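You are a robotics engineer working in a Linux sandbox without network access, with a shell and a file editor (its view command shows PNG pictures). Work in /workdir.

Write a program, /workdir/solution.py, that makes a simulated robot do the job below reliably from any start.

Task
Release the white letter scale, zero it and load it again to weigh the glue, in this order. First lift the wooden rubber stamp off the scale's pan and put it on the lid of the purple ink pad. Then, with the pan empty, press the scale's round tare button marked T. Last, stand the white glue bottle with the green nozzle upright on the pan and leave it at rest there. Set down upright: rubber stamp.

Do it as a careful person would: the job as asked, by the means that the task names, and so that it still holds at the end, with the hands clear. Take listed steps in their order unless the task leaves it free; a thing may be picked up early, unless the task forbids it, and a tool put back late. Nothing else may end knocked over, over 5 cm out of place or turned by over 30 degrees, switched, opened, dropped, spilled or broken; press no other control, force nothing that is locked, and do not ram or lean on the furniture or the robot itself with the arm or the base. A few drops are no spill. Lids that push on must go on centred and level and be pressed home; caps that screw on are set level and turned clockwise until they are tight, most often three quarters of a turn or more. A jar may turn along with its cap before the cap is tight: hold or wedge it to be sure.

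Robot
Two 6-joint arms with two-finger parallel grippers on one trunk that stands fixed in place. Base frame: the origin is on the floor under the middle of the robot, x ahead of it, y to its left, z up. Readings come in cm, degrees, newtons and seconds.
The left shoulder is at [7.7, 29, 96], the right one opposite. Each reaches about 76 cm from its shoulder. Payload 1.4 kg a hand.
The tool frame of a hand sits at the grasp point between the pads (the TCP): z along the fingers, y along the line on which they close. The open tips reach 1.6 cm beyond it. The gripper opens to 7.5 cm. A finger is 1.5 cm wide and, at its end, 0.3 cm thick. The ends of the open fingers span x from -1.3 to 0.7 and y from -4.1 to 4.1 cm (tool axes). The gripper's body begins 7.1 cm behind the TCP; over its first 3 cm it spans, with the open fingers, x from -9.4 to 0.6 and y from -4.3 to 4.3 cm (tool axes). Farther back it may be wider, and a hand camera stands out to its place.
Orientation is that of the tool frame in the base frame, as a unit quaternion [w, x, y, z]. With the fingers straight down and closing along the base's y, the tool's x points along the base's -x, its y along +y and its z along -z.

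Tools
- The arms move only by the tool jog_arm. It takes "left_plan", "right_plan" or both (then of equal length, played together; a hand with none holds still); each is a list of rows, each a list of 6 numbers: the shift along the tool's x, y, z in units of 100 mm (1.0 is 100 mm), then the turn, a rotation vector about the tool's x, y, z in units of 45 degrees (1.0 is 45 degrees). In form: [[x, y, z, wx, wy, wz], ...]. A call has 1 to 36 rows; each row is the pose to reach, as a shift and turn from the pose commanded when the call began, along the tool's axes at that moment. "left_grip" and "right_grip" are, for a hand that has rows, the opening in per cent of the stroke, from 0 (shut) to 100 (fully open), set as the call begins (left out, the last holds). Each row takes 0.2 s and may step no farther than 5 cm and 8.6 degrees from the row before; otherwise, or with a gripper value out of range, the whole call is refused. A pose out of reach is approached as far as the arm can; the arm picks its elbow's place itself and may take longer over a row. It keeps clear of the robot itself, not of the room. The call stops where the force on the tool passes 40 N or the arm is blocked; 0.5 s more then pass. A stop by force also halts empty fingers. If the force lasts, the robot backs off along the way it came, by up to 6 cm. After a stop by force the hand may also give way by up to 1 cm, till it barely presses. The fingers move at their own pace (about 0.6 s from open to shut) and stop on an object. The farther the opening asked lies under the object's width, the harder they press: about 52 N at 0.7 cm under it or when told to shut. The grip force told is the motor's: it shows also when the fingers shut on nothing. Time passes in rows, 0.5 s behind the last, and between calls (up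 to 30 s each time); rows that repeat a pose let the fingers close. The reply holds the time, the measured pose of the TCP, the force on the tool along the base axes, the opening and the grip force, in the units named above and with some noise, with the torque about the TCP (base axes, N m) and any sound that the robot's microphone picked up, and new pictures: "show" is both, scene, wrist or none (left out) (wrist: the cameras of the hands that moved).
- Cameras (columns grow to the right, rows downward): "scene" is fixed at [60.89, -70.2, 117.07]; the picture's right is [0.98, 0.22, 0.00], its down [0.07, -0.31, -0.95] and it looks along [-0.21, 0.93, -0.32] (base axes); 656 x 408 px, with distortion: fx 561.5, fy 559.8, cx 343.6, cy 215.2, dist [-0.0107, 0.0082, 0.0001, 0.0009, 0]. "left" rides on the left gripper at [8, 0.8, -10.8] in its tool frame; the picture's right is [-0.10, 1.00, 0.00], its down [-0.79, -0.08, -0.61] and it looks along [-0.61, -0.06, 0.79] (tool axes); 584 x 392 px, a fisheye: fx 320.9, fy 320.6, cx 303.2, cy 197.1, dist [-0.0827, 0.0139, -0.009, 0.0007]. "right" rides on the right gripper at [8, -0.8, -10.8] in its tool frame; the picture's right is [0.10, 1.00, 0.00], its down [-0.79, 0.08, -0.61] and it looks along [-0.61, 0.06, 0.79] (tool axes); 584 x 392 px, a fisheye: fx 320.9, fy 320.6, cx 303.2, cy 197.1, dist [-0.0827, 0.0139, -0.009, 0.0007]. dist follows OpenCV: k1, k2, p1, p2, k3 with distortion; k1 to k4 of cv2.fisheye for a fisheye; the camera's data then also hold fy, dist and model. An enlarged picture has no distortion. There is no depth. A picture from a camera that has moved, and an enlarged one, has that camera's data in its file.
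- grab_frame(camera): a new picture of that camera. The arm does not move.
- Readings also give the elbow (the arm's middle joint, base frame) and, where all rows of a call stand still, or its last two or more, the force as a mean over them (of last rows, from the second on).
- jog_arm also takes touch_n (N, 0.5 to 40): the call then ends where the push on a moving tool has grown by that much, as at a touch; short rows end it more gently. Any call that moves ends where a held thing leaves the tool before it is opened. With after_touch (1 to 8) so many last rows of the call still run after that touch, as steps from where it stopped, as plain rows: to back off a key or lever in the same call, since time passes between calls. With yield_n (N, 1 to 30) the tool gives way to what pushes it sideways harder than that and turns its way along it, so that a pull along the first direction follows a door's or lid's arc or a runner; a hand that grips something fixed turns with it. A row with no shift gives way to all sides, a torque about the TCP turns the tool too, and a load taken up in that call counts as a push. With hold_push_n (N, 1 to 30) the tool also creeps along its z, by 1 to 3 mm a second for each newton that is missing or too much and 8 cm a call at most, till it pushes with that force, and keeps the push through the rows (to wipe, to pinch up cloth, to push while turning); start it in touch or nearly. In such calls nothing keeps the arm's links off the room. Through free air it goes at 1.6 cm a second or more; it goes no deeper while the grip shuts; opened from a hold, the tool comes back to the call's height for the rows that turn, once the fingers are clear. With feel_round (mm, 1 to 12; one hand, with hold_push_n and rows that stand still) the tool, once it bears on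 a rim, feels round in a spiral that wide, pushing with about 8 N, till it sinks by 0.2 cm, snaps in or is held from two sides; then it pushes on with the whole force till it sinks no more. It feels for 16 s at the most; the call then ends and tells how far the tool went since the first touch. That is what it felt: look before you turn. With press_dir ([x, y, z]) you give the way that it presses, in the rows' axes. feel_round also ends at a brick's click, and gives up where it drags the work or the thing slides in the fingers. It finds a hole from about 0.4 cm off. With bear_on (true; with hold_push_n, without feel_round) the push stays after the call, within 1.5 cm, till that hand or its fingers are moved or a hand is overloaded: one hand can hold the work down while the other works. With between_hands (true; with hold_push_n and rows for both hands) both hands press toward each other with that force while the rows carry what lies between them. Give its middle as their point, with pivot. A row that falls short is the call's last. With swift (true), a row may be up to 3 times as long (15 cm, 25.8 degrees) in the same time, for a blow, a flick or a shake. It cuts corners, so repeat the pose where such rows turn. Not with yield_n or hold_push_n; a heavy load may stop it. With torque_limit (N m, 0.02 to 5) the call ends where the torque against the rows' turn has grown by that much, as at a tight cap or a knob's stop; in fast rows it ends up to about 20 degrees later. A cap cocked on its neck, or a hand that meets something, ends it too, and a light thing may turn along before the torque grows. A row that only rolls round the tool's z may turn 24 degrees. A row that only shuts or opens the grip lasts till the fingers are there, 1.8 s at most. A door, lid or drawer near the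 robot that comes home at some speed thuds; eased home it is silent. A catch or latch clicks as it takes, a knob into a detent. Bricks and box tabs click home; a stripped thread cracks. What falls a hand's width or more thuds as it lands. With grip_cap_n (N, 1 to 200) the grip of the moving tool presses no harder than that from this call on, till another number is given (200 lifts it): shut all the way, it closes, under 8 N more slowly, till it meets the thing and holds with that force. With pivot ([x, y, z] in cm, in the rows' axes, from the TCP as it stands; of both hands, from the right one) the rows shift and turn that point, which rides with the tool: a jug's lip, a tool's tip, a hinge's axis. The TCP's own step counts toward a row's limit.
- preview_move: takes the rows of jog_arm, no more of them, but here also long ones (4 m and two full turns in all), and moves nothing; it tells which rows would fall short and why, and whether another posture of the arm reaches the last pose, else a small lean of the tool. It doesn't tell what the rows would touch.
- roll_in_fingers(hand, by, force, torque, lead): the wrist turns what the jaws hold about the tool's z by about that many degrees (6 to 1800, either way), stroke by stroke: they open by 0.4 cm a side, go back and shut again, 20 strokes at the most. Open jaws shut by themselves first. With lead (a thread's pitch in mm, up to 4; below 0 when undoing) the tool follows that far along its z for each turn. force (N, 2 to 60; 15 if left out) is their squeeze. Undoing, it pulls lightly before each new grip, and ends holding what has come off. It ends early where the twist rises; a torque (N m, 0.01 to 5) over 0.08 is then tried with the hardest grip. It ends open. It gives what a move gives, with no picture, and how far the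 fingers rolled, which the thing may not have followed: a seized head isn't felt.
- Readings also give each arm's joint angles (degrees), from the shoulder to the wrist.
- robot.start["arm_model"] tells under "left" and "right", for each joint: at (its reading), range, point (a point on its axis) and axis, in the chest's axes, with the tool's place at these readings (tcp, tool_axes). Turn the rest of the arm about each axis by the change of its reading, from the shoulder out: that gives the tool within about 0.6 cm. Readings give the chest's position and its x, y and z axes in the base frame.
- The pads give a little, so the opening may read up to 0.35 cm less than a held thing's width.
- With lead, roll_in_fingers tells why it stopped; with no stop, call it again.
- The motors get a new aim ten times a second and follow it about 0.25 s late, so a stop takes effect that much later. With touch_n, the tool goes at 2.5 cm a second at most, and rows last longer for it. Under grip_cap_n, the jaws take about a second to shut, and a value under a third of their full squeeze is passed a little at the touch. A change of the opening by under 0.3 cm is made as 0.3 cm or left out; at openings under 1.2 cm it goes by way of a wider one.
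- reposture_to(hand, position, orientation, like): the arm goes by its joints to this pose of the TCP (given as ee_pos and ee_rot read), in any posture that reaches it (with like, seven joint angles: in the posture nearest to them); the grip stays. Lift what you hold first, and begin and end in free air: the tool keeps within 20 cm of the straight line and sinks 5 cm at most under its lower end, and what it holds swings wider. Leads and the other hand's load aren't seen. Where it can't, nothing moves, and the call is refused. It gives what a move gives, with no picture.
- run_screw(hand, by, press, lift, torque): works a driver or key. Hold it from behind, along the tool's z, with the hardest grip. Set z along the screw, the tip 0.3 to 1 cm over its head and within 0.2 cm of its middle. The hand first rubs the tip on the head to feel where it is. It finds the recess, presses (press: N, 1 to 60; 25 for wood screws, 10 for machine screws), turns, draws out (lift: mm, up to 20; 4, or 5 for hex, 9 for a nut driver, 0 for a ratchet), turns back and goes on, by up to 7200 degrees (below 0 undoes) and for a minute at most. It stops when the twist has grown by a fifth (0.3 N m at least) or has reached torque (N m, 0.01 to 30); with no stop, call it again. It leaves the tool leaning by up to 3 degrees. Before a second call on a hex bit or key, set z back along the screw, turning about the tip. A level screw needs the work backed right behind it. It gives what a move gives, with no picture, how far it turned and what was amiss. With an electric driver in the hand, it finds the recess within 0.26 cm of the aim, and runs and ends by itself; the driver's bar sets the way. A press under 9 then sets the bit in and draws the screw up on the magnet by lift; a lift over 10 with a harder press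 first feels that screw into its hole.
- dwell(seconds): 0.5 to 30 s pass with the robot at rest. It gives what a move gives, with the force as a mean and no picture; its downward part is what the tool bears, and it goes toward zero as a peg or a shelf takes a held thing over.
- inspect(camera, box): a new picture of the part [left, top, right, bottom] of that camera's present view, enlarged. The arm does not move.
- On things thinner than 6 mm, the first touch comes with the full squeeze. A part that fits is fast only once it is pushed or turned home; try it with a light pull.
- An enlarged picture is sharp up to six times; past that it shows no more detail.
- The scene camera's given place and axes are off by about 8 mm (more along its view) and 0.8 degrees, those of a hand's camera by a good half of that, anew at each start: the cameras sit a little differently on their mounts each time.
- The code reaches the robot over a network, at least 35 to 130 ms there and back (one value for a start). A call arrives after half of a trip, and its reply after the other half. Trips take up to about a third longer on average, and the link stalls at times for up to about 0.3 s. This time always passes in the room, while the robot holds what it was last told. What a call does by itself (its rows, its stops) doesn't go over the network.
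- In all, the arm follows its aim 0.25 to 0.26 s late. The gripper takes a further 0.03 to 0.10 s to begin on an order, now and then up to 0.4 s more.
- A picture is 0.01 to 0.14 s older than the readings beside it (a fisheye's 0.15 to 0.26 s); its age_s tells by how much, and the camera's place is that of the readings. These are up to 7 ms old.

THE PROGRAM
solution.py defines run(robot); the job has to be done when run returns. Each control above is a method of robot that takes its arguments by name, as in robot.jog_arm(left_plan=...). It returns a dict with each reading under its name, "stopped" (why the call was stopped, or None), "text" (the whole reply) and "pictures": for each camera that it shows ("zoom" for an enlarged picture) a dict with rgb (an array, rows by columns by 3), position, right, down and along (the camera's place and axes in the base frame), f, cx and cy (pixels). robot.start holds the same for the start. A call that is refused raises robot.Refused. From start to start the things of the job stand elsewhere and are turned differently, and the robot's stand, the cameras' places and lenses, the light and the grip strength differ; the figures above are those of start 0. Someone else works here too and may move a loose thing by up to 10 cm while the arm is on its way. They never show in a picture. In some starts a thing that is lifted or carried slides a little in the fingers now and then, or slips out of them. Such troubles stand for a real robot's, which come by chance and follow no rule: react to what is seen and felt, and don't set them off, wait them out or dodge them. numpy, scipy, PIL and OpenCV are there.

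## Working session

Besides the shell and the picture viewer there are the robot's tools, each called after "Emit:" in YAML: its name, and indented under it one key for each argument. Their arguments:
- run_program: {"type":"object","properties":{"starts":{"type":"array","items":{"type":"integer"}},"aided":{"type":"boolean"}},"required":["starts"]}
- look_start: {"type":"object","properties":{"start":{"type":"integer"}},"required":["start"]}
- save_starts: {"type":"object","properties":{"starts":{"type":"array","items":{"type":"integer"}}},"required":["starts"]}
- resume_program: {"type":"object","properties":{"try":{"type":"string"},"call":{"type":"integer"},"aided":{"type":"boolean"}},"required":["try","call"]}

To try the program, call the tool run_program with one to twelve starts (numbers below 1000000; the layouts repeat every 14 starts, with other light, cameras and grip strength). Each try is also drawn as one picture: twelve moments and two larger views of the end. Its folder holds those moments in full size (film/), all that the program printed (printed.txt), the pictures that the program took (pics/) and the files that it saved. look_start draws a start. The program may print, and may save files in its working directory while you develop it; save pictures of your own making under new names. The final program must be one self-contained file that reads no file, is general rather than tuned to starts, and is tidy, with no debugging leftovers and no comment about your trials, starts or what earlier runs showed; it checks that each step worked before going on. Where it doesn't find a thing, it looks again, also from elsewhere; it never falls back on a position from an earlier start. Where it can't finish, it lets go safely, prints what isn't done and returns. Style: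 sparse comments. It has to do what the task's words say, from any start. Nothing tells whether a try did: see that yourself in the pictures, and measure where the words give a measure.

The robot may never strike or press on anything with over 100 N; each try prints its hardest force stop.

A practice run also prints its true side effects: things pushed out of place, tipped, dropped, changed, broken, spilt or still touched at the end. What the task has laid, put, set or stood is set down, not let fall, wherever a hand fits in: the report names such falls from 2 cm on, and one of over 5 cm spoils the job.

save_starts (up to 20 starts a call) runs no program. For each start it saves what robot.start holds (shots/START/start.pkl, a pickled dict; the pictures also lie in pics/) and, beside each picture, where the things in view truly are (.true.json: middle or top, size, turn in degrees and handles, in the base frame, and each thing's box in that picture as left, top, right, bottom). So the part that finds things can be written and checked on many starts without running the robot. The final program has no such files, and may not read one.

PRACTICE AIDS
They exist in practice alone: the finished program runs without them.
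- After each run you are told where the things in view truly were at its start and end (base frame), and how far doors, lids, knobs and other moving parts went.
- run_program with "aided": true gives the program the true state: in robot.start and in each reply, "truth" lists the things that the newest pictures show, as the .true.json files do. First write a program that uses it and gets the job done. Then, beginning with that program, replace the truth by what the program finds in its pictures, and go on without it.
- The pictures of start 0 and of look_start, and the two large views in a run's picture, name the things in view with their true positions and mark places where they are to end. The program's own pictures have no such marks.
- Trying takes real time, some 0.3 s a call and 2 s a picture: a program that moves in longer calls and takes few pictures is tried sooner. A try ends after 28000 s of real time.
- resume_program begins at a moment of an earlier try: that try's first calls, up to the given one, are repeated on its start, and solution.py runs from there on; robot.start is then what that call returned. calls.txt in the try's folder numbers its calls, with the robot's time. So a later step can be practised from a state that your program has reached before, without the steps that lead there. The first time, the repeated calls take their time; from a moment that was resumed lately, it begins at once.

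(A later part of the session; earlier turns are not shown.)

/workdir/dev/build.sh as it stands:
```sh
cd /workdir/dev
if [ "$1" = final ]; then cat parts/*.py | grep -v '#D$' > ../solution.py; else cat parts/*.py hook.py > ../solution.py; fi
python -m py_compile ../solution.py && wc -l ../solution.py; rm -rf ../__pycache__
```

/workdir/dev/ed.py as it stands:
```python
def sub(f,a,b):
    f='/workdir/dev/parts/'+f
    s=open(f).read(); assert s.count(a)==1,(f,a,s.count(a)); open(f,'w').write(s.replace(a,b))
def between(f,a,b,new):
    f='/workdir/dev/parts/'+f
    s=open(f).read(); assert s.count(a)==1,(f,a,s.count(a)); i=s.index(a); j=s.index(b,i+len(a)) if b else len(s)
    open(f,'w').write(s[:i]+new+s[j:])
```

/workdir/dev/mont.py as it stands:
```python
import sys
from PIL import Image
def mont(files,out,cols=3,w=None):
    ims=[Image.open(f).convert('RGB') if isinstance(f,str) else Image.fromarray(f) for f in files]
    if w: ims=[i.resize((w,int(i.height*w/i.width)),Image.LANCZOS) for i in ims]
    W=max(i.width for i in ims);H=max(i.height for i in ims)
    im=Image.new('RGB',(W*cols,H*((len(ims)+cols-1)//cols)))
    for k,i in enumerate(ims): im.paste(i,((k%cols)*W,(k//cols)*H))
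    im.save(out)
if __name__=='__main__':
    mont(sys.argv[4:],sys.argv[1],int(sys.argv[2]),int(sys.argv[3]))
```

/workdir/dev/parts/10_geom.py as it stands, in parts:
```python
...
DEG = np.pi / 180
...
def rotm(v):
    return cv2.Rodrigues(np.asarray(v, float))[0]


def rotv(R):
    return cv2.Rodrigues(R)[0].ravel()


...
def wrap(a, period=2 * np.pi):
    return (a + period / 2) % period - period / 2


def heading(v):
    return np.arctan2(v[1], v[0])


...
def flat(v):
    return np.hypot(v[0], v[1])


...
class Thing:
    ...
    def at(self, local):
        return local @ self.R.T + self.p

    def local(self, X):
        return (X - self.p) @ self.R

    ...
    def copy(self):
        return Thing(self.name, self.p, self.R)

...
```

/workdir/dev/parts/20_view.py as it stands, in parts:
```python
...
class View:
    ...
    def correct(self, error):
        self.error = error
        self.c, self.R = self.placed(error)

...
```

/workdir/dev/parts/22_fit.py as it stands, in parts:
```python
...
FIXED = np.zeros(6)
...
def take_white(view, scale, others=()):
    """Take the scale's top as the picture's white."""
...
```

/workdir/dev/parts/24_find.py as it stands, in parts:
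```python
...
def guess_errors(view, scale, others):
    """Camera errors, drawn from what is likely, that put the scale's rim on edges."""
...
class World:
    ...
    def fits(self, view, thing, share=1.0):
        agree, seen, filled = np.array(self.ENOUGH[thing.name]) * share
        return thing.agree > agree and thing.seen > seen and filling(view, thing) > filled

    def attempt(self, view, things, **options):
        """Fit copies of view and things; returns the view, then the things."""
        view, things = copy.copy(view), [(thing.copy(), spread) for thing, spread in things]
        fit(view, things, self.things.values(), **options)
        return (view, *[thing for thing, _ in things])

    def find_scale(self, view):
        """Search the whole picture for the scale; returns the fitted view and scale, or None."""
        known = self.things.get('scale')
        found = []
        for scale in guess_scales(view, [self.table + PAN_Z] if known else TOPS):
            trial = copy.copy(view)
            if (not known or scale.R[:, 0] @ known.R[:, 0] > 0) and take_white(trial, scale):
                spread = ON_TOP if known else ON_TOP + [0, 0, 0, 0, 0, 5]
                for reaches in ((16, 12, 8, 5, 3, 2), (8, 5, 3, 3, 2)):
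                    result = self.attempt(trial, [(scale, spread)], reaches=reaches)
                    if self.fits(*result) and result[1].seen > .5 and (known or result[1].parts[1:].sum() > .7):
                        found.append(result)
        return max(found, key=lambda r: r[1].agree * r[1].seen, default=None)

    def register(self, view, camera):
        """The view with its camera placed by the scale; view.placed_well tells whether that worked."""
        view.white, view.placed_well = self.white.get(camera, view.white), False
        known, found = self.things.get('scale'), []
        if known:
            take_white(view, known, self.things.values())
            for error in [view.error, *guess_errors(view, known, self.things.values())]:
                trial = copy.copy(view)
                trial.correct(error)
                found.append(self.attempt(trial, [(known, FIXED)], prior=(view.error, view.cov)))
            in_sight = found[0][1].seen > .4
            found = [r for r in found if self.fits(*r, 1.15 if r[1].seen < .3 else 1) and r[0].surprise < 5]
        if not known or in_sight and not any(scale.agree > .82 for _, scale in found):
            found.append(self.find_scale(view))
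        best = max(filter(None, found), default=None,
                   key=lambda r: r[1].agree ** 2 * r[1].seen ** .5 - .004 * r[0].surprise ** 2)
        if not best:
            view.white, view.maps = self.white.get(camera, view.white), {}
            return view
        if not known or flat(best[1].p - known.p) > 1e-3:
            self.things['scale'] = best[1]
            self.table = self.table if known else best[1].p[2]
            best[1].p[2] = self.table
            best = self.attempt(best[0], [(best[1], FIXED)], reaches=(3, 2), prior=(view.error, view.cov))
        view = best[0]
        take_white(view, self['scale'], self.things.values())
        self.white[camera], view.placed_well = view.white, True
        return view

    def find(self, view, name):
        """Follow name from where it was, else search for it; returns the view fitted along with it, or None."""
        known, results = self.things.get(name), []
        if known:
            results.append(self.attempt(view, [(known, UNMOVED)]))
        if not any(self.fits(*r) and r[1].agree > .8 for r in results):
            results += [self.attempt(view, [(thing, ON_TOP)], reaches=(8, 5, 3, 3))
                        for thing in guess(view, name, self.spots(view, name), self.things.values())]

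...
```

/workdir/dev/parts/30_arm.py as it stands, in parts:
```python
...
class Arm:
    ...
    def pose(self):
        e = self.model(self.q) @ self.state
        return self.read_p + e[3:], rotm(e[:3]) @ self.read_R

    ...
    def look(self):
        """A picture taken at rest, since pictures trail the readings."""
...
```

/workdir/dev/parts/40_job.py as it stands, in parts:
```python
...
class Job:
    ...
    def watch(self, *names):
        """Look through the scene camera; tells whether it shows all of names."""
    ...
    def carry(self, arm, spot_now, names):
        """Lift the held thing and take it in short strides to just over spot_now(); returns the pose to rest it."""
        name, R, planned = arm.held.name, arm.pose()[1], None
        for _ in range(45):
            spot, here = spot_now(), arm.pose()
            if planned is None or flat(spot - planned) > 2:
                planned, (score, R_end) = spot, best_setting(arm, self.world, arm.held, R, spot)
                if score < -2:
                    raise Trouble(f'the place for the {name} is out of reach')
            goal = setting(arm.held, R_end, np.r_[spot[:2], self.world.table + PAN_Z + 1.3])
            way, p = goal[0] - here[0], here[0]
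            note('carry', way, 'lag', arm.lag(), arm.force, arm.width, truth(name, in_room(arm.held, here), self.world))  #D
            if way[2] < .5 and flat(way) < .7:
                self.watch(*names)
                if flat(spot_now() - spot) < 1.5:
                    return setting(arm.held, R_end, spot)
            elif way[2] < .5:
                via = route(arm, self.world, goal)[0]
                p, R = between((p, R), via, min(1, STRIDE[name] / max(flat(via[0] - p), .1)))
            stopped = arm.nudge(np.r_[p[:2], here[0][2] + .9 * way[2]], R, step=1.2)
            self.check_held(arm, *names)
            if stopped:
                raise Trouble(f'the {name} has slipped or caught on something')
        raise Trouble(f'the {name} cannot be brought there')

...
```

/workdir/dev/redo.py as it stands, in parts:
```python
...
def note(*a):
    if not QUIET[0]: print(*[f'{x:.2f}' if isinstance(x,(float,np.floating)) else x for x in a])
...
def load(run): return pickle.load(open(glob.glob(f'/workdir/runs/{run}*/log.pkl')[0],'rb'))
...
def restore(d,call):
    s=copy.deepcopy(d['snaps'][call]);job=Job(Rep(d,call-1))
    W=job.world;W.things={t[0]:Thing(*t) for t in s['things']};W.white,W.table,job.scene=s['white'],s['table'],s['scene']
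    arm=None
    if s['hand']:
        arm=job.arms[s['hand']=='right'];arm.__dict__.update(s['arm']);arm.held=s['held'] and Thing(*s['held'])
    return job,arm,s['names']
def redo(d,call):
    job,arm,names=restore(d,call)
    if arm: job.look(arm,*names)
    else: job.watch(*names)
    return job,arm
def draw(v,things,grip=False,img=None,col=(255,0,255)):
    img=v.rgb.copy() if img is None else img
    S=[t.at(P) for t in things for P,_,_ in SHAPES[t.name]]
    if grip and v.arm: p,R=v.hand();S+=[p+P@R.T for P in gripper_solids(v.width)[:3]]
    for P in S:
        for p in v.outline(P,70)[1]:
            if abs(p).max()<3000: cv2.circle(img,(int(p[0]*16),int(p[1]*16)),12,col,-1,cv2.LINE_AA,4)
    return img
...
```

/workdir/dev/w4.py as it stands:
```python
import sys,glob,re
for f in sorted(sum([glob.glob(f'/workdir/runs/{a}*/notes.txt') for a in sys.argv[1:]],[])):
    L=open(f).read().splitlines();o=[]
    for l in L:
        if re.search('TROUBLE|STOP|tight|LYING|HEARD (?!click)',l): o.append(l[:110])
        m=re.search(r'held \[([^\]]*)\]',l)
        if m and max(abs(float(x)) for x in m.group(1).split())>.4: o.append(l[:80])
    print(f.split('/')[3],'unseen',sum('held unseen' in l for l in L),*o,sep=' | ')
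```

```bash
cd /workdir; grep -E "tips|TROUBLE" runs/020_start1000/notes.txt; grep -E "tips|TROUBLE|plan" runs/020_start34/notes.txt; grep -E "carry|tight" runs/020_start34/notes.txt | head -40 | cut -c1-110; grep "look" runs/020_start34/notes.txt | sed -n 1,32p | cut -c1-130
```

```text
[7|7] tips left [ 0.12 -0.24  0.49]
[10|9] tips left [ 0.12 -0.24  0.49]
[63|61] tips right [-0.15 -1.23  0.11]
[66|63] tips right [ 0.19 -1.21 -0.43]
[69|64] tips right [-0.05 -1.22 -0.04]
[69|64] TROUBLE TEST miscalibration
[89|87] TROUBLE the button did not click
[109|114] tips right [-0.03 -1.23 -0.12]
[112|116] tips right [ 0.15 -1.2  -0.4 ]
[2|0] plan stamp -2
[2|0] plan stamp 1.53 right 5.20 2.32 45.00
[7|8] tips right [-0.45  0.13  0.05]
[10|9] tips right [-0.48  0.12  0.11]
[10|9] TROUBLE TEST miscalibration
[18|18] TROUBLE the stamp has moved
[21|22] plan stamp 1.61 left 2.40 -33.57 38.00
[26|30] tips left [ 0.43 -0.38 -0.06]
[29|32] tips left [ 0.41 -0.37 -0.  ]
[166|166] TROUBLE the stamp cannot be brought there
[203|205] TROUBLE the button did not click
[207|207] tips right [-0.43  0.08  0.03]
[210|208] tips right [-0.46  0.1   0.08]
[227|224] plan bottle 1.73 right 2.85 0.00 72.00
[289|279] plan stamp 1.69 left 2.40 -31.44 38.00
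[40|44] carry [ 7.75 12.74  1.32] lag -0.54 [ 1.7 -0.4  1.2] 2.32 z 1.78 true 1.80
[42|45] carry [ 7.78 12.66  1.26] lag 0.54 [ 2.9 -0.3 -1. ] 2.32 z 1.83 true 1.80
[44|47] carry [ 8.56 12.28  1.06] lag 1.43 [-0.2  0.8 -2.8] 2.32 z 2.03 true 1.90
[46|49] carry [ 8.21 12.52 -0.65] lag 0.70 [ 9.2 -4.6 -2. ] 2.32 z 3.76 true 3.70
[48|51] carry [ 6.1   9.45 -1.13] lag -0.23 [-10.7   3.9   0.1] 2.32 z 4.24 true 4.30
[50|53] carry [ 1.91  7.84 -0.19] lag -0.26 [-1.4 -0.7  0.7] 2.32 z 3.30 true 3.20
[52|55] carry [0.91 3.34 0.71] lag 0.46 [-1.2 -0.5  1.2] 2.32 z 2.39 true 2.40
[54|57] carry [1.08 3.21 0.8 ] lag 1.17 [10.6 -2.9 -3.5] 2.32 z 2.30 true 2.20
[56|58] carry [ 1.04  3.17 -0.18] lag 0.95 [ 1.5 -0.9  0. ] 2.32 z 3.28 true 3.20
[58|60] carry [ 0.19  0.11 -0.15] lag 0.86 [-3.9  0.4 -0.7] 2.32 z 3.25 true 3.20
[61|62] carry [ 0.14  0.08 -0.17] lag 0.70 [ 3.9 -1.3 -0.4] 2.32 z 3.27 true 3.20
[64|66] carry [-0.11 -0.22 -0.26] lag 0.45 [-0.5 -1.4 -1.4] 2.32 z 3.36 true 3.30
[67|68] carry [-0.04 -0.   -0.26] lag 0.25 [-3.8  0.6 -0.6] 2.32 z 3.36 true 3.30
[70|71] carry [-0.05 -0.02 -0.28] lag 0.02 [-2.6 -0.1 -0.5] 2.32 z 3.38 true 3.30
[73|74] carry [-0.08 -0.04 -0.3 ] lag -0.24 [-6.8  1.3  0.3] 2.32 z 3.40 true 3.30
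[76|77] carry [-0.05 -0.03 -0.09] lag -0.27 [-3.9  0.5  0.5] 2.32 z 3.19 true 3.10
[79|80] carry [-0.01 -0.11  0.03] lag -0.25 [-4.8  1.   1. ] 2.32 z 3.07 true 3.00
[82|83] carry [-0.02 -0.12  0.03] lag -0.22 [-4.3  0.9  0.2] 2.32 z 3.07 true 3.00
[85|86] carry [-0.21 -0.05 -0.02] lag -0.23 [-4.8  1.3  0.7] 2.32 z 3.12 true 3.00
[88|88] carry [-0.22 -0.04 -0.02] lag -0.25 [-3.4 -0.1  0.8] 2.32 z 3.12 true 3.00
[91|91] carry [-0.14 -0.04  0.07] lag -0.19 [-6.7  0.5  0.7] 2.32 z 3.03 true 3.00
[94|94] carry [-0.28 -0.09 -0.13] lag -0.31 [-6.9  0.3 -0.2] 2.32 z 3.23 true 3.10
[97|97] carry [-0.32 -0.02 -0.14] lag -0.47 [-1.5 -0.6  0.6] 2.32 z 3.24 true 3.20
[100|100] carry [-0.31 -0.04 -0.09] lag -0.54 [-2.6 -0.3  1.2] 2.32 z 3.19 true 3.10
[103|103] carry [-0.29 -0.05 -0.08] lag -0.60 [-2.8  0.   0.8] 2.32 z 3.18 true 3.10
[106|106] carry [-0.24 -0.08  0.06] lag -0.53 [-3.9 -0.3  0.5] 2.32 z 3.04 true 3.00
[109|109] carry [-0.26 -0.08  0.05] lag -0.48 [-4.3  0.8  0.4] 2.32 z 3.05 true 3.00
[112|112] carry [-0.26 -0.03  0.04] lag -0.45 [-2.7  0.7  0.5] 2.32 z 3.06 true 3.00
[115|115] carry [-0.21 -0.05  0.24] lag -0.24 [1.3 0.9 0.5] 2.32 z 2.86 true 2.80
[118|118] carry [-0.2  -0.05  0.25] lag -0.03 [0.4 0.  0. ] 2.32 z 2.85 true 2.80
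[121|121] carry [-0.23 -0.16  0.26] lag 0.20 [ 0.1 -0.3 -0.4] 2.32 z 2.84 true 2.80
[124|124] carry [-0.06 -0.18  0.32] lag 0.50 [-1.7  0.7 -1.5] 2.32 z 2.78 true 2.70
[127|127] carry [-0.17 -0.15  0.29] lag 0.79 [10.2 -0.9 -0.9] 2.32 z 2.81 true 2.50
[130|130] carry [ 0.14 -0.05  0.32] lag 1.00 [11.7 -2.  -1.6] 2.32 z 2.78 true 2.60
[133|133] carry [ 0.06 -0.14 -0.08] lag 0.90 [ 8.6 -1.2 -1.9] 2.32 z 3.18 true 3.10
[136|136] carry [ 0.08 -0.09 -0.05] lag 0.87 [ 2.   0.1 -1.2] 2.32 z 3.15 true 3.10
[139|139] carry [ 0.06 -0.12 -0.06] lag 0.82 [ 4.8 -0.4 -1.9] 2.32 z 3.16 true 3.10
[142|142] carry [ 0.07 -0.13 -0.06] lag 0.77 [ 4.8 -0.4 -0.4] 2.32 z 3.16 true 3.10
[145|144] carry [ 0.06 -0.12 -0.05] lag 0.72 [ 1.3  0.1 -0.4] 2.32 z 3.15 true 3.10
[148|147] carry [ 0.06 -0.13 -0.07] lag 0.67 [ 1.5 -1.1 -1.1] 2.32 z 3.17 true 3.10
[1|0] look scene ok1 bottle=[67.8  2.8 77.1] y29 a0.90 s0.95 pad=[61.7 13.9 77.1] y120 a0.96 s0.52 stamp=[62.6 -3.3 78.9] y118 a0.
[2|0] look scene ok1 stamp=[62.6 -3.3 78.9] y118 a1.00 s1.00
[7|8] look right ok1 e2.3
[10|9] look right ok1 e2.4
[13|13] look right ok1 stamp=[61.7 -1.5 78.9] y116 a1.00 s1.00 e1.9
[18|18] look right ok1 stamp=[53.9  0.9 78.9] y115 a1.00 s1.00 e2.1
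[21|22] look right ok1 stamp=[53.9  0.8 78.8] y115 a0.96 s1.00 e2.2
[26|30] look left ok1 e1.6
[29|32] look left ok1 e1.7
[32|35] look left ok1 stamp=[53.7  1.1 78.8] y115 a1.00 s1.00 e1.9
[35|38] look left ok1 stamp=[53.7  1.1 78.8] y115 a1.00 s1.00 e2.0
[37|40] look left ok1 stamp=[53.6  1.  78.8] y115 a0.99 s1.00 e1.9
[42|45] look left ok1 pad=NONE e1.9
[44|47] look left ok1 pad=NONE e1.9
[46|49] look left ok1 pad=NONE e2.1
[48|51] look left ok1 pad=[61.6 14.  77.1] y111 a0.48 s0.52 e2.1
[50|53] look left ok1 pad=[60.1 16.4 77.1] y123 a0.77 s0.65 e1.8
[52|55] look left ok1 pad=[60.1 16.8 77.1] y123 a0.85 s0.74 e1.6
[54|57] look left ok1 pad=[60.1 16.9 77.1] y123 a0.89 s0.76 e1.6
[56|58] look left ok1 pad=[60.2 16.9 77.1] y123 a0.93 s0.70 e1.6
[58|60] look left ok1 pad=[60.2 17.  77.1] y123 a0.95 s0.81 e1.5
[59|60] look scene ok1 pad=[61.8 13.8 77.1] y120 a0.97 s0.35
[61|62] look left ok1 pad=[60.1 17.  77.1] y123 a0.94 s0.81 e1.5
[62|62] look scene ok1 pad=[61.8 13.9 77.1] y121 a0.95 s0.35
[64|66] look left ok1 pad=[60.1 16.9 77.1] y122 a0.94 s0.81 e1.5
[65|66] look scene ok1 pad=[61.8 13.9 77.1] y121 a0.97 s0.34
[67|68] look left ok1 pad=[60.1 17.  77.1] y123 a0.94 s0.82 e1.5
[68|68] look scene ok1 pad=[61.8 13.9 77.1] y120 a1.00 s0.34
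[70|71] look left ok1 pad=[60.1 17.  77.1] y123 a0.94 s0.81 e1.5
[71|71] look scene ok1 pad=[61.7 13.9 77.1] y120 a0.97 s0.34
[73|74] look left ok1 pad=[60.2 17.  77.1] y123 a0.96 s0.82 e1.5
[74|74] look scene ok1 pad=[61.8 13.8 77.1] y120 a0.97 s0.35
```

```bash
cd /workdir/dev; cat > c3.py <<'E'
from redo import *
d=load('020_start34')
for c in (2,6,9,13,18,21,25,32,58,59,61,62,170,206,227,289):
    if c in d['snaps']:
        s=d['snaps'][c];print(c,s['hand'],*[f'{t[0]} {t[1]} y{np.degrees(heading(t[2][:,0])):.1f}' for t in s['things']], s['scene'][0])
out=[]
for c in (1,59,61):
    job,arm,names=restore(d,c)
    vs=[]
    sp=job.spot
    job.spot=lambda v,n:(vs.append(sp(v,n)),vs[-1])[1]
    (job.look(arm,*names) if arm else job.watch(*names))
    out.append(draw(vs[0],job.world.things.values()))
mont(out,'a.png',2,760)
E
OMP_NUM_THREADS=1 python c3.py; grep -v -E "rubber|carry|held" ../runs/020_start34/notes.txt | sed -n '/cannot be brought/,$p' | grep -E "look|plan" | grep -E "pad|stamp" | cut -c1-200 | head -12
```

```text
2 None scale [52.75 -6.18 77.06] y-44.0 bottle [67.84  2.83 77.06] y29.0 pad [61.68 13.93 77.06] y120.4 stamp [62.56 -3.33 78.86] y117.6 [-0.01 -0.    0.    0.13 -0.06  0.03]
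6 right scale [52.75 -6.18 77.06] y-44.0 bottle [67.84  2.83 77.06] y29.0 pad [61.68 13.93 77.06] y120.4 stamp [62.56 -3.33 78.86] y117.6 [-0.01 -0.    0.    0.14 -0.03  0.05]
9 right scale [52.75 -6.18 77.06] y-44.0 bottle [67.84  2.83 77.06] y29.0 pad [61.68 13.93 77.06] y120.4 stamp [62.56 -3.33 78.86] y117.6 [-0.01 -0.    0.    0.14 -0.03  0.05]
13 right scale [51.98 -4.63 77.06] y-43.7 bottle [67.84  2.83 77.06] y29.0 pad [61.68 13.93 77.06] y120.4 stamp [62.56 -3.33 78.86] y117.6 [-0.01 -0.    0.    0.14 -0.03  0.05]
18 right scale [51.98 -4.63 77.06] y-43.7 bottle [67.84  2.83 77.06] y29.0 pad [61.68 13.93 77.06] y120.4 stamp [61.72 -1.5  78.86] y115.9 [-0.01 -0.    0.    0.14 -0.03  0.05]
21 right scale [51.98 -4.63 77.06] y-43.7 bottle [67.84  2.83 77.06] y29.0 pad [61.68 13.93 77.06] y120.4 stamp [53.94  0.88 78.85] y115.1 [-0.01 -0.    0.    0.14 -0.03  0.05]
25 left scale [51.98 -4.63 77.06] y-43.7 bottle [67.84  2.83 77.06] y29.0 pad [61.68 13.93 77.06] y120.4 stamp [53.91  0.84 78.85] y115.1 [-0.01 -0.    0.    0.14 -0.03  0.05]
32 left scale [51.98 -4.63 77.06] y-43.7 bottle [67.84  2.83 77.06] y29.0 pad [61.68 13.93 77.06] y120.4 stamp [53.91  0.84 78.85] y115.1 [-0.01 -0.    0.    0.14 -0.03  0.05]
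58 left scale [51.98 -4.55 77.06] y-43.7 bottle [67.84  2.83 77.06] y29.0 pad [60.18 16.86 77.05] y123.2 stamp [60.   16.81 80.27] y135.3 [-0.01 -0.    0.    0.14 -0.03  0.05]
59 None scale [51.98 -4.55 77.06] y-43.7 bottle [67.84  2.83 77.06] y29.0 pad [60.19 17.   77.05] y122.8 stamp [60.   16.81 80.27] y135.3 [-0.01 -0.    0.    0.14 -0.03  0.05]
61 left scale [52.67 -6.18 77.06] y-44.2 bottle [67.84  2.83 77.06] y29.0 pad [61.76 13.83 77.06] y120.5 stamp [60.   16.88 80.33] y135.8 [-0.01 -0.    0.    0.24  0.02  0.16]
62 None scale [51.95 -4.63 77.06] y-43.4 bottle [67.84  2.83 77.06] y29.0 pad [60.13 17.01 77.06] y122.6 stamp [60.   16.88 80.33] y135.8 [-0.01 -0.    0.    0.24  0.02  0.16]
206 right scale [52.11 -4.94 77.06] y-43.7 bottle [67.84  2.83 77.06] y29.0 pad [60.4  16.67 77.06] y122.4 stamp [60.58 16.32 78.66] y134.5 [-0.01 -0.    0.    0.47  0.22  0.47]
227 None scale [52.11 -4.94 77.06] y-43.7 bottle [67.84  2.83 77.06] y29.0 pad [60.4  16.67 77.06] y122.4 stamp [60.58 16.32 78.66] y134.5 [-0.01 -0.    0.    0.47  0.22  0.47]
289 None scale [52.69 -6.2  77.06] y-44.2 bottle [54.96 -4.44 78.86] y30.2 pad [61.83 13.62 77.06] y120.8 stamp [60.58 16.32 78.66] y134.5 [-0.01 -0.    0.    0.45  0.26  0.4 ]
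look scene ok1 bottle=[67.8  2.8 77.1] y29 a0.90 s0.95 pad=[61.7 13.9 77.1] y120 a0.96 s0.52 stamp=[62.6 -3.3 78.9] y118 a0.99 s1.00
look scene ok1 pad=[61.8 13.8 77.1] y120 a0.97 s0.35
look left ok1 pad=[60.1 17.  77.1] y123 a0.94 s0.81 e1.5
[181|179] look left ok1 stamp=[60.6 16.3 78.7] y134 a0.90 s1.00 e1.6
[288|279] look scene ok1 bottle=[55.  -4.4 78.9] y30 a0.89 s0.85 pad=[61.8 13.6 77.1] y121 a0.95 s0.70 stamp=[60.6 16.3 78.7] y134 a0.83 s1.00
[289|279] look scene ok1 stamp=[60.6 16.3 78.7] y134 a0.80 s1.00
[289|279] plan stamp 1.69 left 2.40 -31.44 38.00
[292|285] look left ok1 stamp=[61.4 14.9 78.7] y135 a0.94 s1.00 e1.7
[294|287] look left ok1 stamp=[61.3 15.3 78.7] y135 a1.00 s1.00 e1.7
[296|289] look left ok1 stamp=[61.3 15.7 78.7] y135 a0.99 s1.00 e1.7
[301|294] look left ok1 pad=[61.1 15.9 77.1] y123 a0.95 s0.77 e1.7
[303|296] look left ok1 pad=[61.2 15.7 77.1] y123 a0.95 s0.76 e1.7
[305|297] look left ok1 pad=[61.2 15.4 77.1] y122 a0.95 s0.81 e1.8
[306|297] look scene ok1 pad=[61.2 15.4 77.1] y122 a0.92 s0.78
[322|310] look left ok1 pad=[61.2 14.9 77.1] y122 a0.92 s0.78 stamp=[61.7 14.8 78.7] y135 a0.99 s1.00 e2.0
```

View /workdir/dev/a.png

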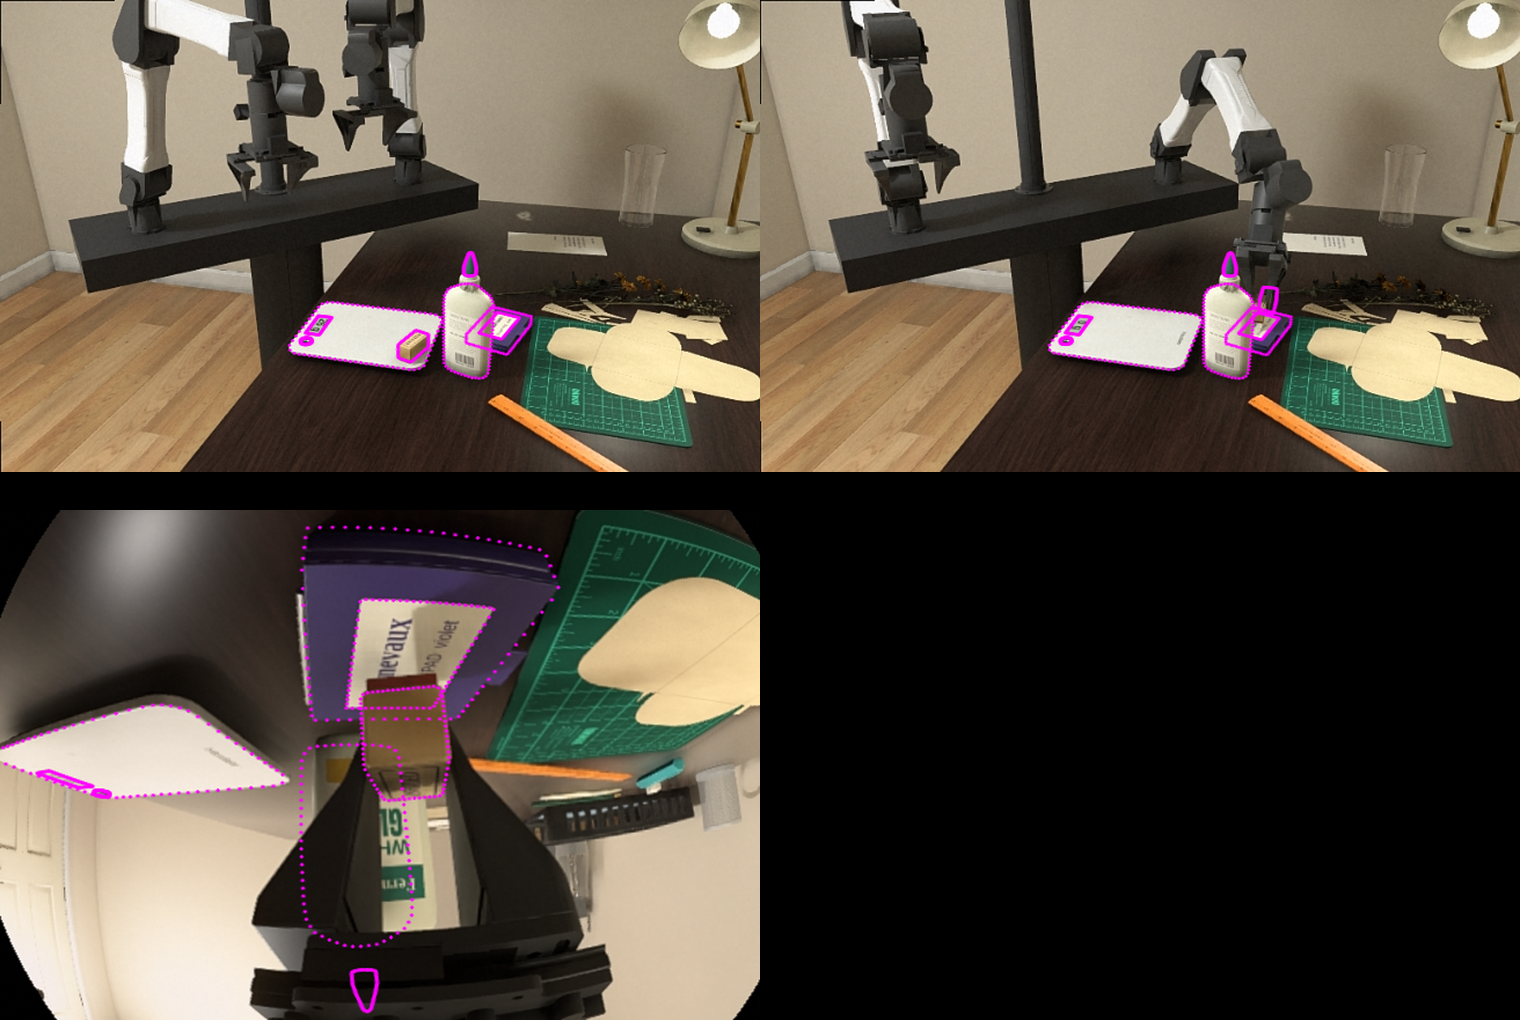

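```bash
cd /workdir/dev; python - <<'E'
from ed import *
between('24_find.py',"        if not known or flat(best[1].p - known.p) > 1e-3:","        take_white(view, self['scale']","""        fitted, scale = best
        if not known or flat(scale.p - known.p) > 3.5 or abs(wrap(scale.yaw - known.yaw)) > 4 * DEG:
            note('SCALE moved', scale.p, *([scale.p - known.p] if known else []))  #D
            self.things['scale'] = scale
            scale.p[2] = self.table = self.table if known else scale.p[2]
            fitted = self.attempt(fitted, [(scale, FIXED)], reaches=(3, 2), prior=(view.error, view.cov))[0]
        elif flat(scale.p - known.p) > 1e-3:  # put down to the camera, so that all things stay in one frame
            note('SCALE camera', scale.p - known.p)  #D
            fitted.correct(np.r_[rotv(known.R @ scale.R.T @ rotm(fitted.error[:3])),
                                 known.at(scale.local(view.pivot + fitted.error[3:])) - view.pivot])
            fitted = self.attempt(fitted, [(known, FIXED)], reaches=(3, 2), prior=(fitted.error, view.cov))[0]
        view = fitted
""")
sub('40_job.py',"        name, R, planned = arm.held.name, arm.pose()[1], None\n","        name, R, planned, watched = arm.held.name, arm.pose()[1], None, False\n")
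sub('40_job.py',"""                self.watch(*names)
                if flat(spot_now() - spot) < 1.5:
""","""                if not watched:
                    self.watch(*names)
                    watched = True
                if flat(spot_now() - spot) < 1.5:
""")
E
cat > c4.py <<'E'
from redo import *
import redo as RD
from multiprocessing import Pool
def one(f):
    d=pickle.load(open(f,'rb')); o=[]
    for c in sorted(d['snaps']):
        s=d['snaps'][c]
        if not s['things']: continue
        job,arm,names=restore(d,c); job.spot=lambda v,n:v
        if arm: arm.calibrate=lambda v:None
        RD.note=lambda *a: o.append((c,s['hand'],*[str(x) for x in a])) if 'SCALE' in str(a[0]) else None
        try: job.look(arm) if arm else job.watch()
        except Exception as e: o.append((c,repr(e)))
    return f.split('/')[3],o
with Pool(8) as P:
    for r in P.imap(one,sorted(glob.glob('/workdir/runs/01[125-7]*/log.pkl'))+glob.glob('/workdir/runs/020_start1000/log.pkl')):
        if r[1]: print(r[0],*[' '.join(map(str,x)) for x in r[1][:6]],sep=' | ')
d=load('020_start34')
for c in (13,): job,arm=redo(d,c)
E
nproc; OMP_NUM_THREADS=1 timeout 550 python c4.py; python - <<'E'
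import sys; sys.path.insert(0,'/workdir/dev')
from redo import *
d=load('020_start34'); print(sorted(d['snaps'])[:8])
E
```

```text
2
011_start39 | 18 left SCALE camera [-0.16 -0.22  0.  ] | 28 left SCALE camera [-0.    0.05  0.  ] | 30 left SCALE camera [ 0.01 -0.04  0.  ] | 32 left SCALE camera [ 0.2  0.2 -0. ] | 36 left SCALE camera [ 0.48 -1.44 -0.  ] | 39 None SCALE camera [-0.53  1.44  0.  ]
012_start30 | 46 left SCALE camera [ 0.14 -0.83 -0.  ]
012_start31 | 8 left SCALE camera [-0.03  0.44  0.  ] | 40 left SCALE camera [0.09 0.06 0.  ] | 42 left SCALE camera [ 0.07  0.02 -0.  ] | 58 left SCALE camera [ 1.32 -1.22  0.  ] | 82 None SCALE camera [-1.35  1.05  0.  ]
012_start35 | 41 left SCALE camera [-0.36  0.59 -0.  ] | 43 left SCALE camera [ 0.63 -0.63 -0.  ] | 45 left SCALE camera [-0.09 -0.57 -0.  ] | 84 None SCALE camera [-0.25  0.76 -0.  ]
012_start40 | 36 left SCALE camera [ 0.32 -3.24 -0.  ] | 37 None SCALE camera [-0.22  3.18 -0.  ]
015_start215 | 43 None SCALE camera [ 0.04 -0.19 -0.  ]
015_start231 | 34 left SCALE camera [-0.34  0.61 -0.  ] | 36 left SCALE camera [-0.    0.07 -0.  ] | 38 left SCALE camera [ 0.67 -1.38 -0.  ] | 41 None SCALE camera [-0.31  0.7   0.  ]
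016_start11 | 31 left SCALE camera [-0.06 -0.01 -0.  ] | 33 left SCALE camera [0.03 0.01 0.  ] | 38 left SCALE camera [ 0.01 -0.    0.  ] | 40 left SCALE camera [-0.01  0.02  0.  ] | 42 left SCALE camera [ 0.14  0.21 -0.  ] | 46 left SCALE camera [ 0.51 -1.42 -0.  ]
016_start7 | 50 left SCALE camera [-0.4  0.7 -0. ] | 73 left SCALE camera [ 0.57 -1.03  0.  ]
017_start3 | 35 left SCALE camera [-0.01  0.01 -0.  ] | 45 left SCALE camera [ 1.1  -2.13 -0.  ] | 64 left SCALE camera [0.02 1.29 0.  ] | 88 None SCALE camera [-1.08  1.02  0.  ]
017_start8 | 17 left SCALE camera [-0.02 -0.04 -0.  ] | 25 left SCALE moved [51.39 -0.68 74.7 ] [ 3.55  0.02 -0.  ] | 27 left SCALE moved [47.98 -0.44 74.7 ] [-3.41  0.24 -0.  ] | 31 left SCALE camera [ 0.46 -1.34 -0.  ] | 33 left SCALE camera [0.13 0.12 0.  ] | 40 None SCALE camera [-0.68  0.97  0.  ]
020_start1000 | 104 None SCALE camera [ 0.56 -1.27 -0.  ]
rubber [ 0.24 -2.16 -1.8  -0.2 ]
look right ok1 stamp=[61.7 -1.5 78.9] y116 a1.00 s1.00 e1.9
[1, 2, 6, 9, 13, 18, 21, 25]
```

```bash
cd /workdir/dev; cat > c5.py <<'E'
from redo import *
out=[]
for run,c in (('012_start40',36),('016_start11',46),('017_start3',45),('017_start8',25),('012_start31',58),('015_start231',38)):
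    d=load(run);job,arm,names=restore(d,c);W=job.world
    view=arm.look();view.white=W.white.get(arm.hand,view.white);known=W['scale'];take_white(view,known,W.things.values())
    found=[]
    for error in [view.error,*guess_errors(view,known,W.things.values())]:
        trial=copy.copy(view);trial.correct(error)
        found.append(W.attempt(trial,[(known,FIXED)],prior=(view.error,view.cov)))
    f=W.find_scale(view)
    D=lambda r:f'a{r[1].agree:.2f} s{r[1].seen:.2f} sur{r[0].surprise:.1f} rot{(r[0].error-view.error)[:3]/DEG} sh{(r[0].error-view.error)[3:]}'
    print(run,c,'sd',np.sqrt(np.diag(view.cov))/[DEG,DEG,DEG,1,1,1]);b=max(found,key=lambda r:r[1].agree);print('  fixed',D(b));print('  free ',D(f),f[1].p-known.p,round(wrap(f[1].yaw-known.yaw)/DEG,1))
    img=draw(b[0],[b[1]]);img=draw(f[0],[f[1]],img=img,col=(0,255,0));out.append(img)
mont(out,'a.png',3,560)
E
OMP_NUM_THREADS=1 python c5.py
```

```text
012_start40 36 sd [0.32 0.47 0.6  0.28 0.39 0.23]
  fixed a0.81 s0.82 sur0.3 rot[-0.08  0.03  0.06] sh[0.01 0.02 0.02]
  free  a0.86 s0.89 sur1.4 rot[-0.37 -0.22 -0.07] sh[ 0.07 -0.04  0.2 ] [ 0.32 -3.24 -0.  ] -0.6
016_start11 46 sd [0.36 0.51 0.59 0.29 0.37 0.24]
  fixed a0.77 s0.96 sur0.3 rot[-0.09  0.04 -0.05] sh[-0.04 -0.06  0.02]
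  free  a0.81 s0.99 sur1.3 rot[-0.4  -0.36 -0.13] sh[ 0.12 -0.1   0.14] [ 0.51 -1.42 -0.  ] -0.3
017_start3 45 sd [0.4  0.57 0.69 0.36 0.4  0.23]
  fixed a0.72 s0.75 sur0.2 rot[-0.07 -0.01 -0.05] sh[ 0.   -0.05  0.02]
  free  a0.74 s0.76 sur1.3 rot[-0.34 -0.48 -0.07] sh[ 0.16 -0.04  0.19] [ 1.1  -2.13 -0.  ] -0.6
017_start8 25 sd [0.38 0.45 0.54 0.26 0.28 0.2 ]
  fixed a0.74 s0.67 sur0.2 rot[-0.01  0.08 -0.01] sh[-0.02 -0.02 -0.03]
  free  a0.79 s0.52 sur0.5 rot[-0.07  0.19 -0.02] sh[-0.04 -0.01 -0.02] [ 3.55  0.02 -0.  ] 90.1
012_start31 58 sd [0.69 0.93 1.01 0.56 0.59 0.38]
  fixed a0.53 s0.67 sur0.7 rot[ 0.15  0.34 -0.01] sh[-0.25  0.06 -0.21]
  free  a0.88 s0.67 sur1.2 rot[-0.28 -0.76 -0.19] sh[ 0.17 -0.06 -0.03] [ 1.32 -1.22  0.  ] -1.0
015_start231 38 sd [0.37 0.49 0.56 0.28 0.37 0.24]
  fixed a0.79 s0.84 sur0.3 rot[-0.06 -0.06 -0.  ] sh[ 0.03 -0.04  0.06]
  free  a0.82 s0.84 sur1.3 rot[-0.23 -0.53 -0.07] sh[ 0.18 -0.05  0.24] [ 0.67 -1.38 -0.  ] -0.8
```

View /workdir/dev/a.png

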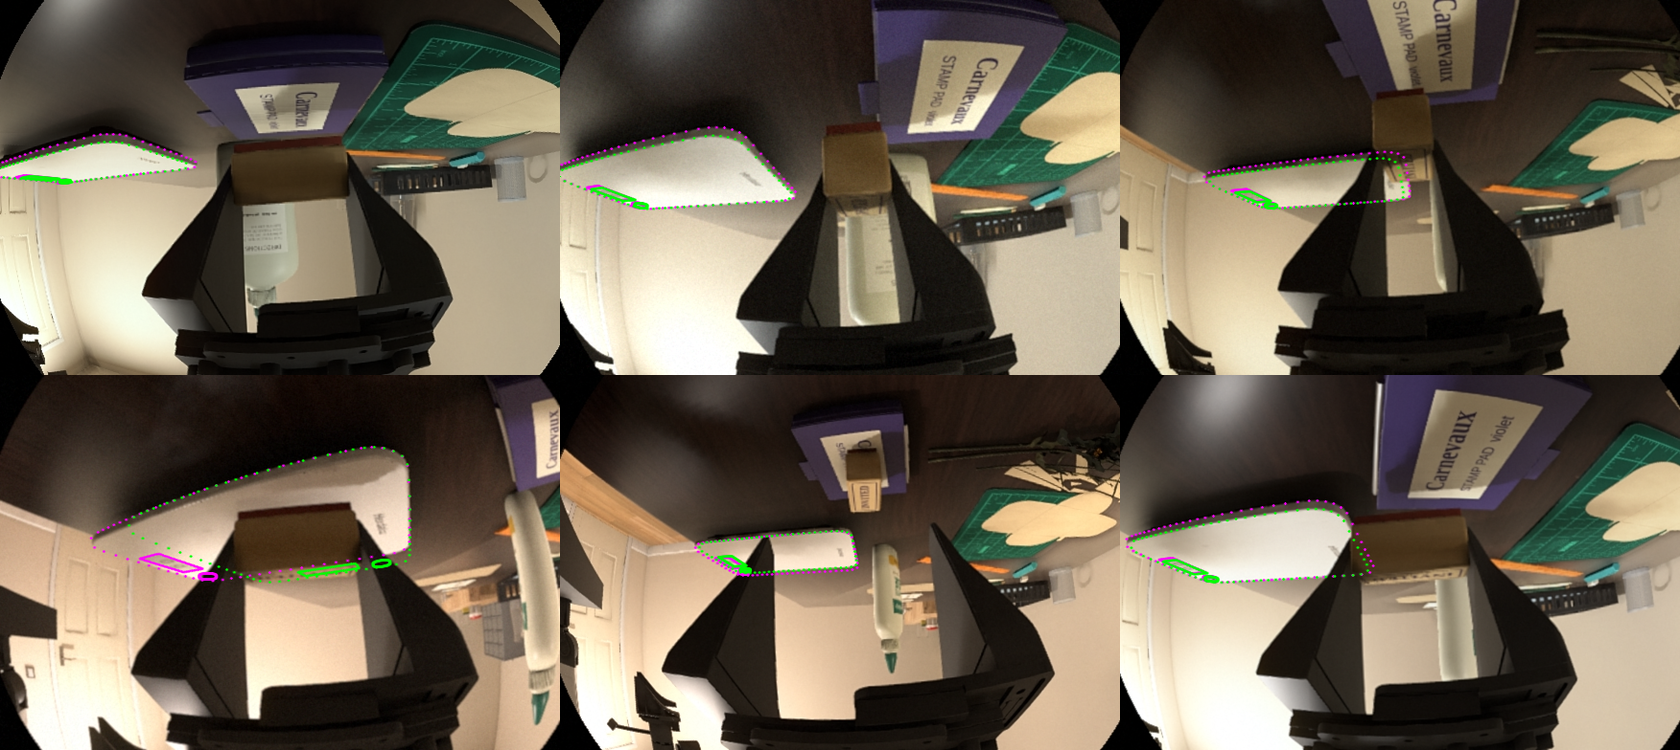

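```bash
cd /workdir/dev; python - <<'E'
from ed import *
between('24_find.py',"    def register(self, view, camera):","    def find(self, view, name):",'''    def refind_scale(self, view, steep):
        """As find_scale, but a small step in a hand's picture is put down to that hand, if it is looking down."""
        known, found = self.things.get('scale'), self.find_scale(view)
        if not (found and known and view.arm):
            return found
        fitted, scale = found
        if flat(scale.p - known.p) + 20 * abs(wrap(scale.yaw - known.yaw)) > 5.5:
            return found
        if not steep:
            return None
        note('SCALE camera', scale.p - known.p)  #D
        fitted.correct(np.r_[rotv(known.R @ scale.R.T @ rotm(fitted.error[:3])),
                             known.at(scale.local(view.pivot + fitted.error[3:])) - view.pivot])
        return self.attempt(fitted, [(known, FIXED)], reaches=(3, 2), prior=(fitted.error, view.cov))

    def register(self, view, camera):
        """The view with its camera placed by the scale; view.placed_well tells whether that worked."""
        view.white, view.placed_well = self.white.get(camera, view.white), False
        known, found, in_sight, steep = self.things.get('scale'), [], True, False
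        if known:
            take_white(view, known, self.things.values())
            for error in [view.error, *guess_errors(view, known, self.things.values())]:
                trial = copy.copy(view)
                trial.correct(error)
                found.append(self.attempt(trial, [(known, FIXED)], prior=(view.error, view.cov)))
            in_sight, steep = found[0][1].seen > .4, view.c[2] - known.p[2] > flat(view.c - known.p)
            found = [r for r in found if self.fits(*r, 1.15 if r[1].seen < .3 else 1) and r[0].surprise < 5]
        if in_sight and not any(scale.agree > .82 or not steep for _, scale in found):
            found.append(self.refind_scale(view, steep))
        best = max(filter(None, found), default=None,
                   key=lambda r: r[1].agree ** 2 * r[1].seen ** .5 - .004 * r[0].surprise ** 2)
        if not best:
            view.white, view.maps = self.white.get(camera, view.white), {}
            return view
        if not known or flat(best[1].p - known.p) > 1e-3:
            note('SCALE moved', best[1].p, *([best[1].p - known.p] if known else []))  #D
            self.things['scale'] = best[1]
            self.table = self.table if known else best[1].p[2]
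            best[1].p[2] = self.table
            best = self.attempt(best[0], [(best[1], FIXED)], reaches=(3, 2), prior=(view.error, view.cov))
        view = best[0]
        take_white(view, self['scale'], self.things.values())
        self.white[camera], view.placed_well = view.white, True
        return view

''')
sub('24_find.py',"scale.R[:, 0] @ known.R[:, 0] > 0)","scale.R[:, 0] @ known.R[:, 0] > .5)")
E
sed -i 's/Pool(8)/Pool(2)/; s/^d=load.*//; s/^for c in (13,).*//' c4.py; sed -i "s#'/workdir/runs/020_start1000/log.pkl'#'/workdir/runs/020_start*/log.pkl'#" c4.py; OMP_NUM_THREADS=1 timeout 570 python c4.py
```

```text
011_start39 | 39 None SCALE moved [47.11 -1.4  76.05] [-0.53  1.44  0.  ] | 73 None SCALE moved [47.12 -1.39 76.05] [-0.79  1.21 -0.  ]
012_start31 | 8 left SCALE camera [-0.03  0.44  0.  ] | 82 None SCALE moved [47.84 -2.07 76.16] [-1.35  1.05  0.  ]
012_start35 | 84 None SCALE moved [51.81  2.31 75.52] [-0.25  0.76 -0.  ]
012_start40 | 37 None SCALE moved [52.52 -5.16 77.2 ] [-0.22  3.18 -0.  ]
015_start231 | 41 None SCALE moved [52.92  3.33 76.19] [-0.31  0.7   0.  ]
017_start3 | 88 None SCALE moved [49.69 -2.98 76.04] [-1.08  1.02  0.  ]
017_start8 | 40 None SCALE moved [47.89 -0.68 74.7 ] [-0.68  0.97  0.  ] | 83 None SCALE moved [47.87 -0.67 74.7 ] [-0.91  0.75 -0.  ]
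020_start1000 | 104 None SCALE moved [51.07 -3.4  75.6 ] [ 0.56 -1.27 -0.  ]
020_start34 | 59 None SCALE moved [52.67 -6.18 77.06] [ 0.69 -1.63 -0.  ] | 62 None SCALE moved [52.65 -6.17 77.06] [ 0.69 -1.54 -0.  ] | 65 None SCALE moved [52.63 -6.16 77.06] [ 0.75 -1.49 -0.  ] | 68 None SCALE moved [52.62 -6.16 77.06] [ 0.71 -1.59 -0.  ] | 71 None SCALE moved [52.62 -6.16 77.06] [ 0.7  -1.58 -0.  ] | 74 None SCALE moved [52.61 -6.17 77.06] [ 0.71 -1.56 -0.  ]
```

```bash
cd /workdir/dev; cp hook_plain.py hook.py; sed -i "s/'TROUBLE|STOP|tight|/'TROUBLE|STOP|SCALE.*\\\\] \\\\[|SCALE camera|tips .* None|tight|/" w4.py; grep re.search w4.py | head -1; sh build.sh
```

```text
        if re.search('TROUBLE|STOP|SCALE.*\] \[|SCALE camera|tips .* None|tight|LYING|HEARD (?!click)',l): o.append(l[:110])
1480 ../solution.py
```

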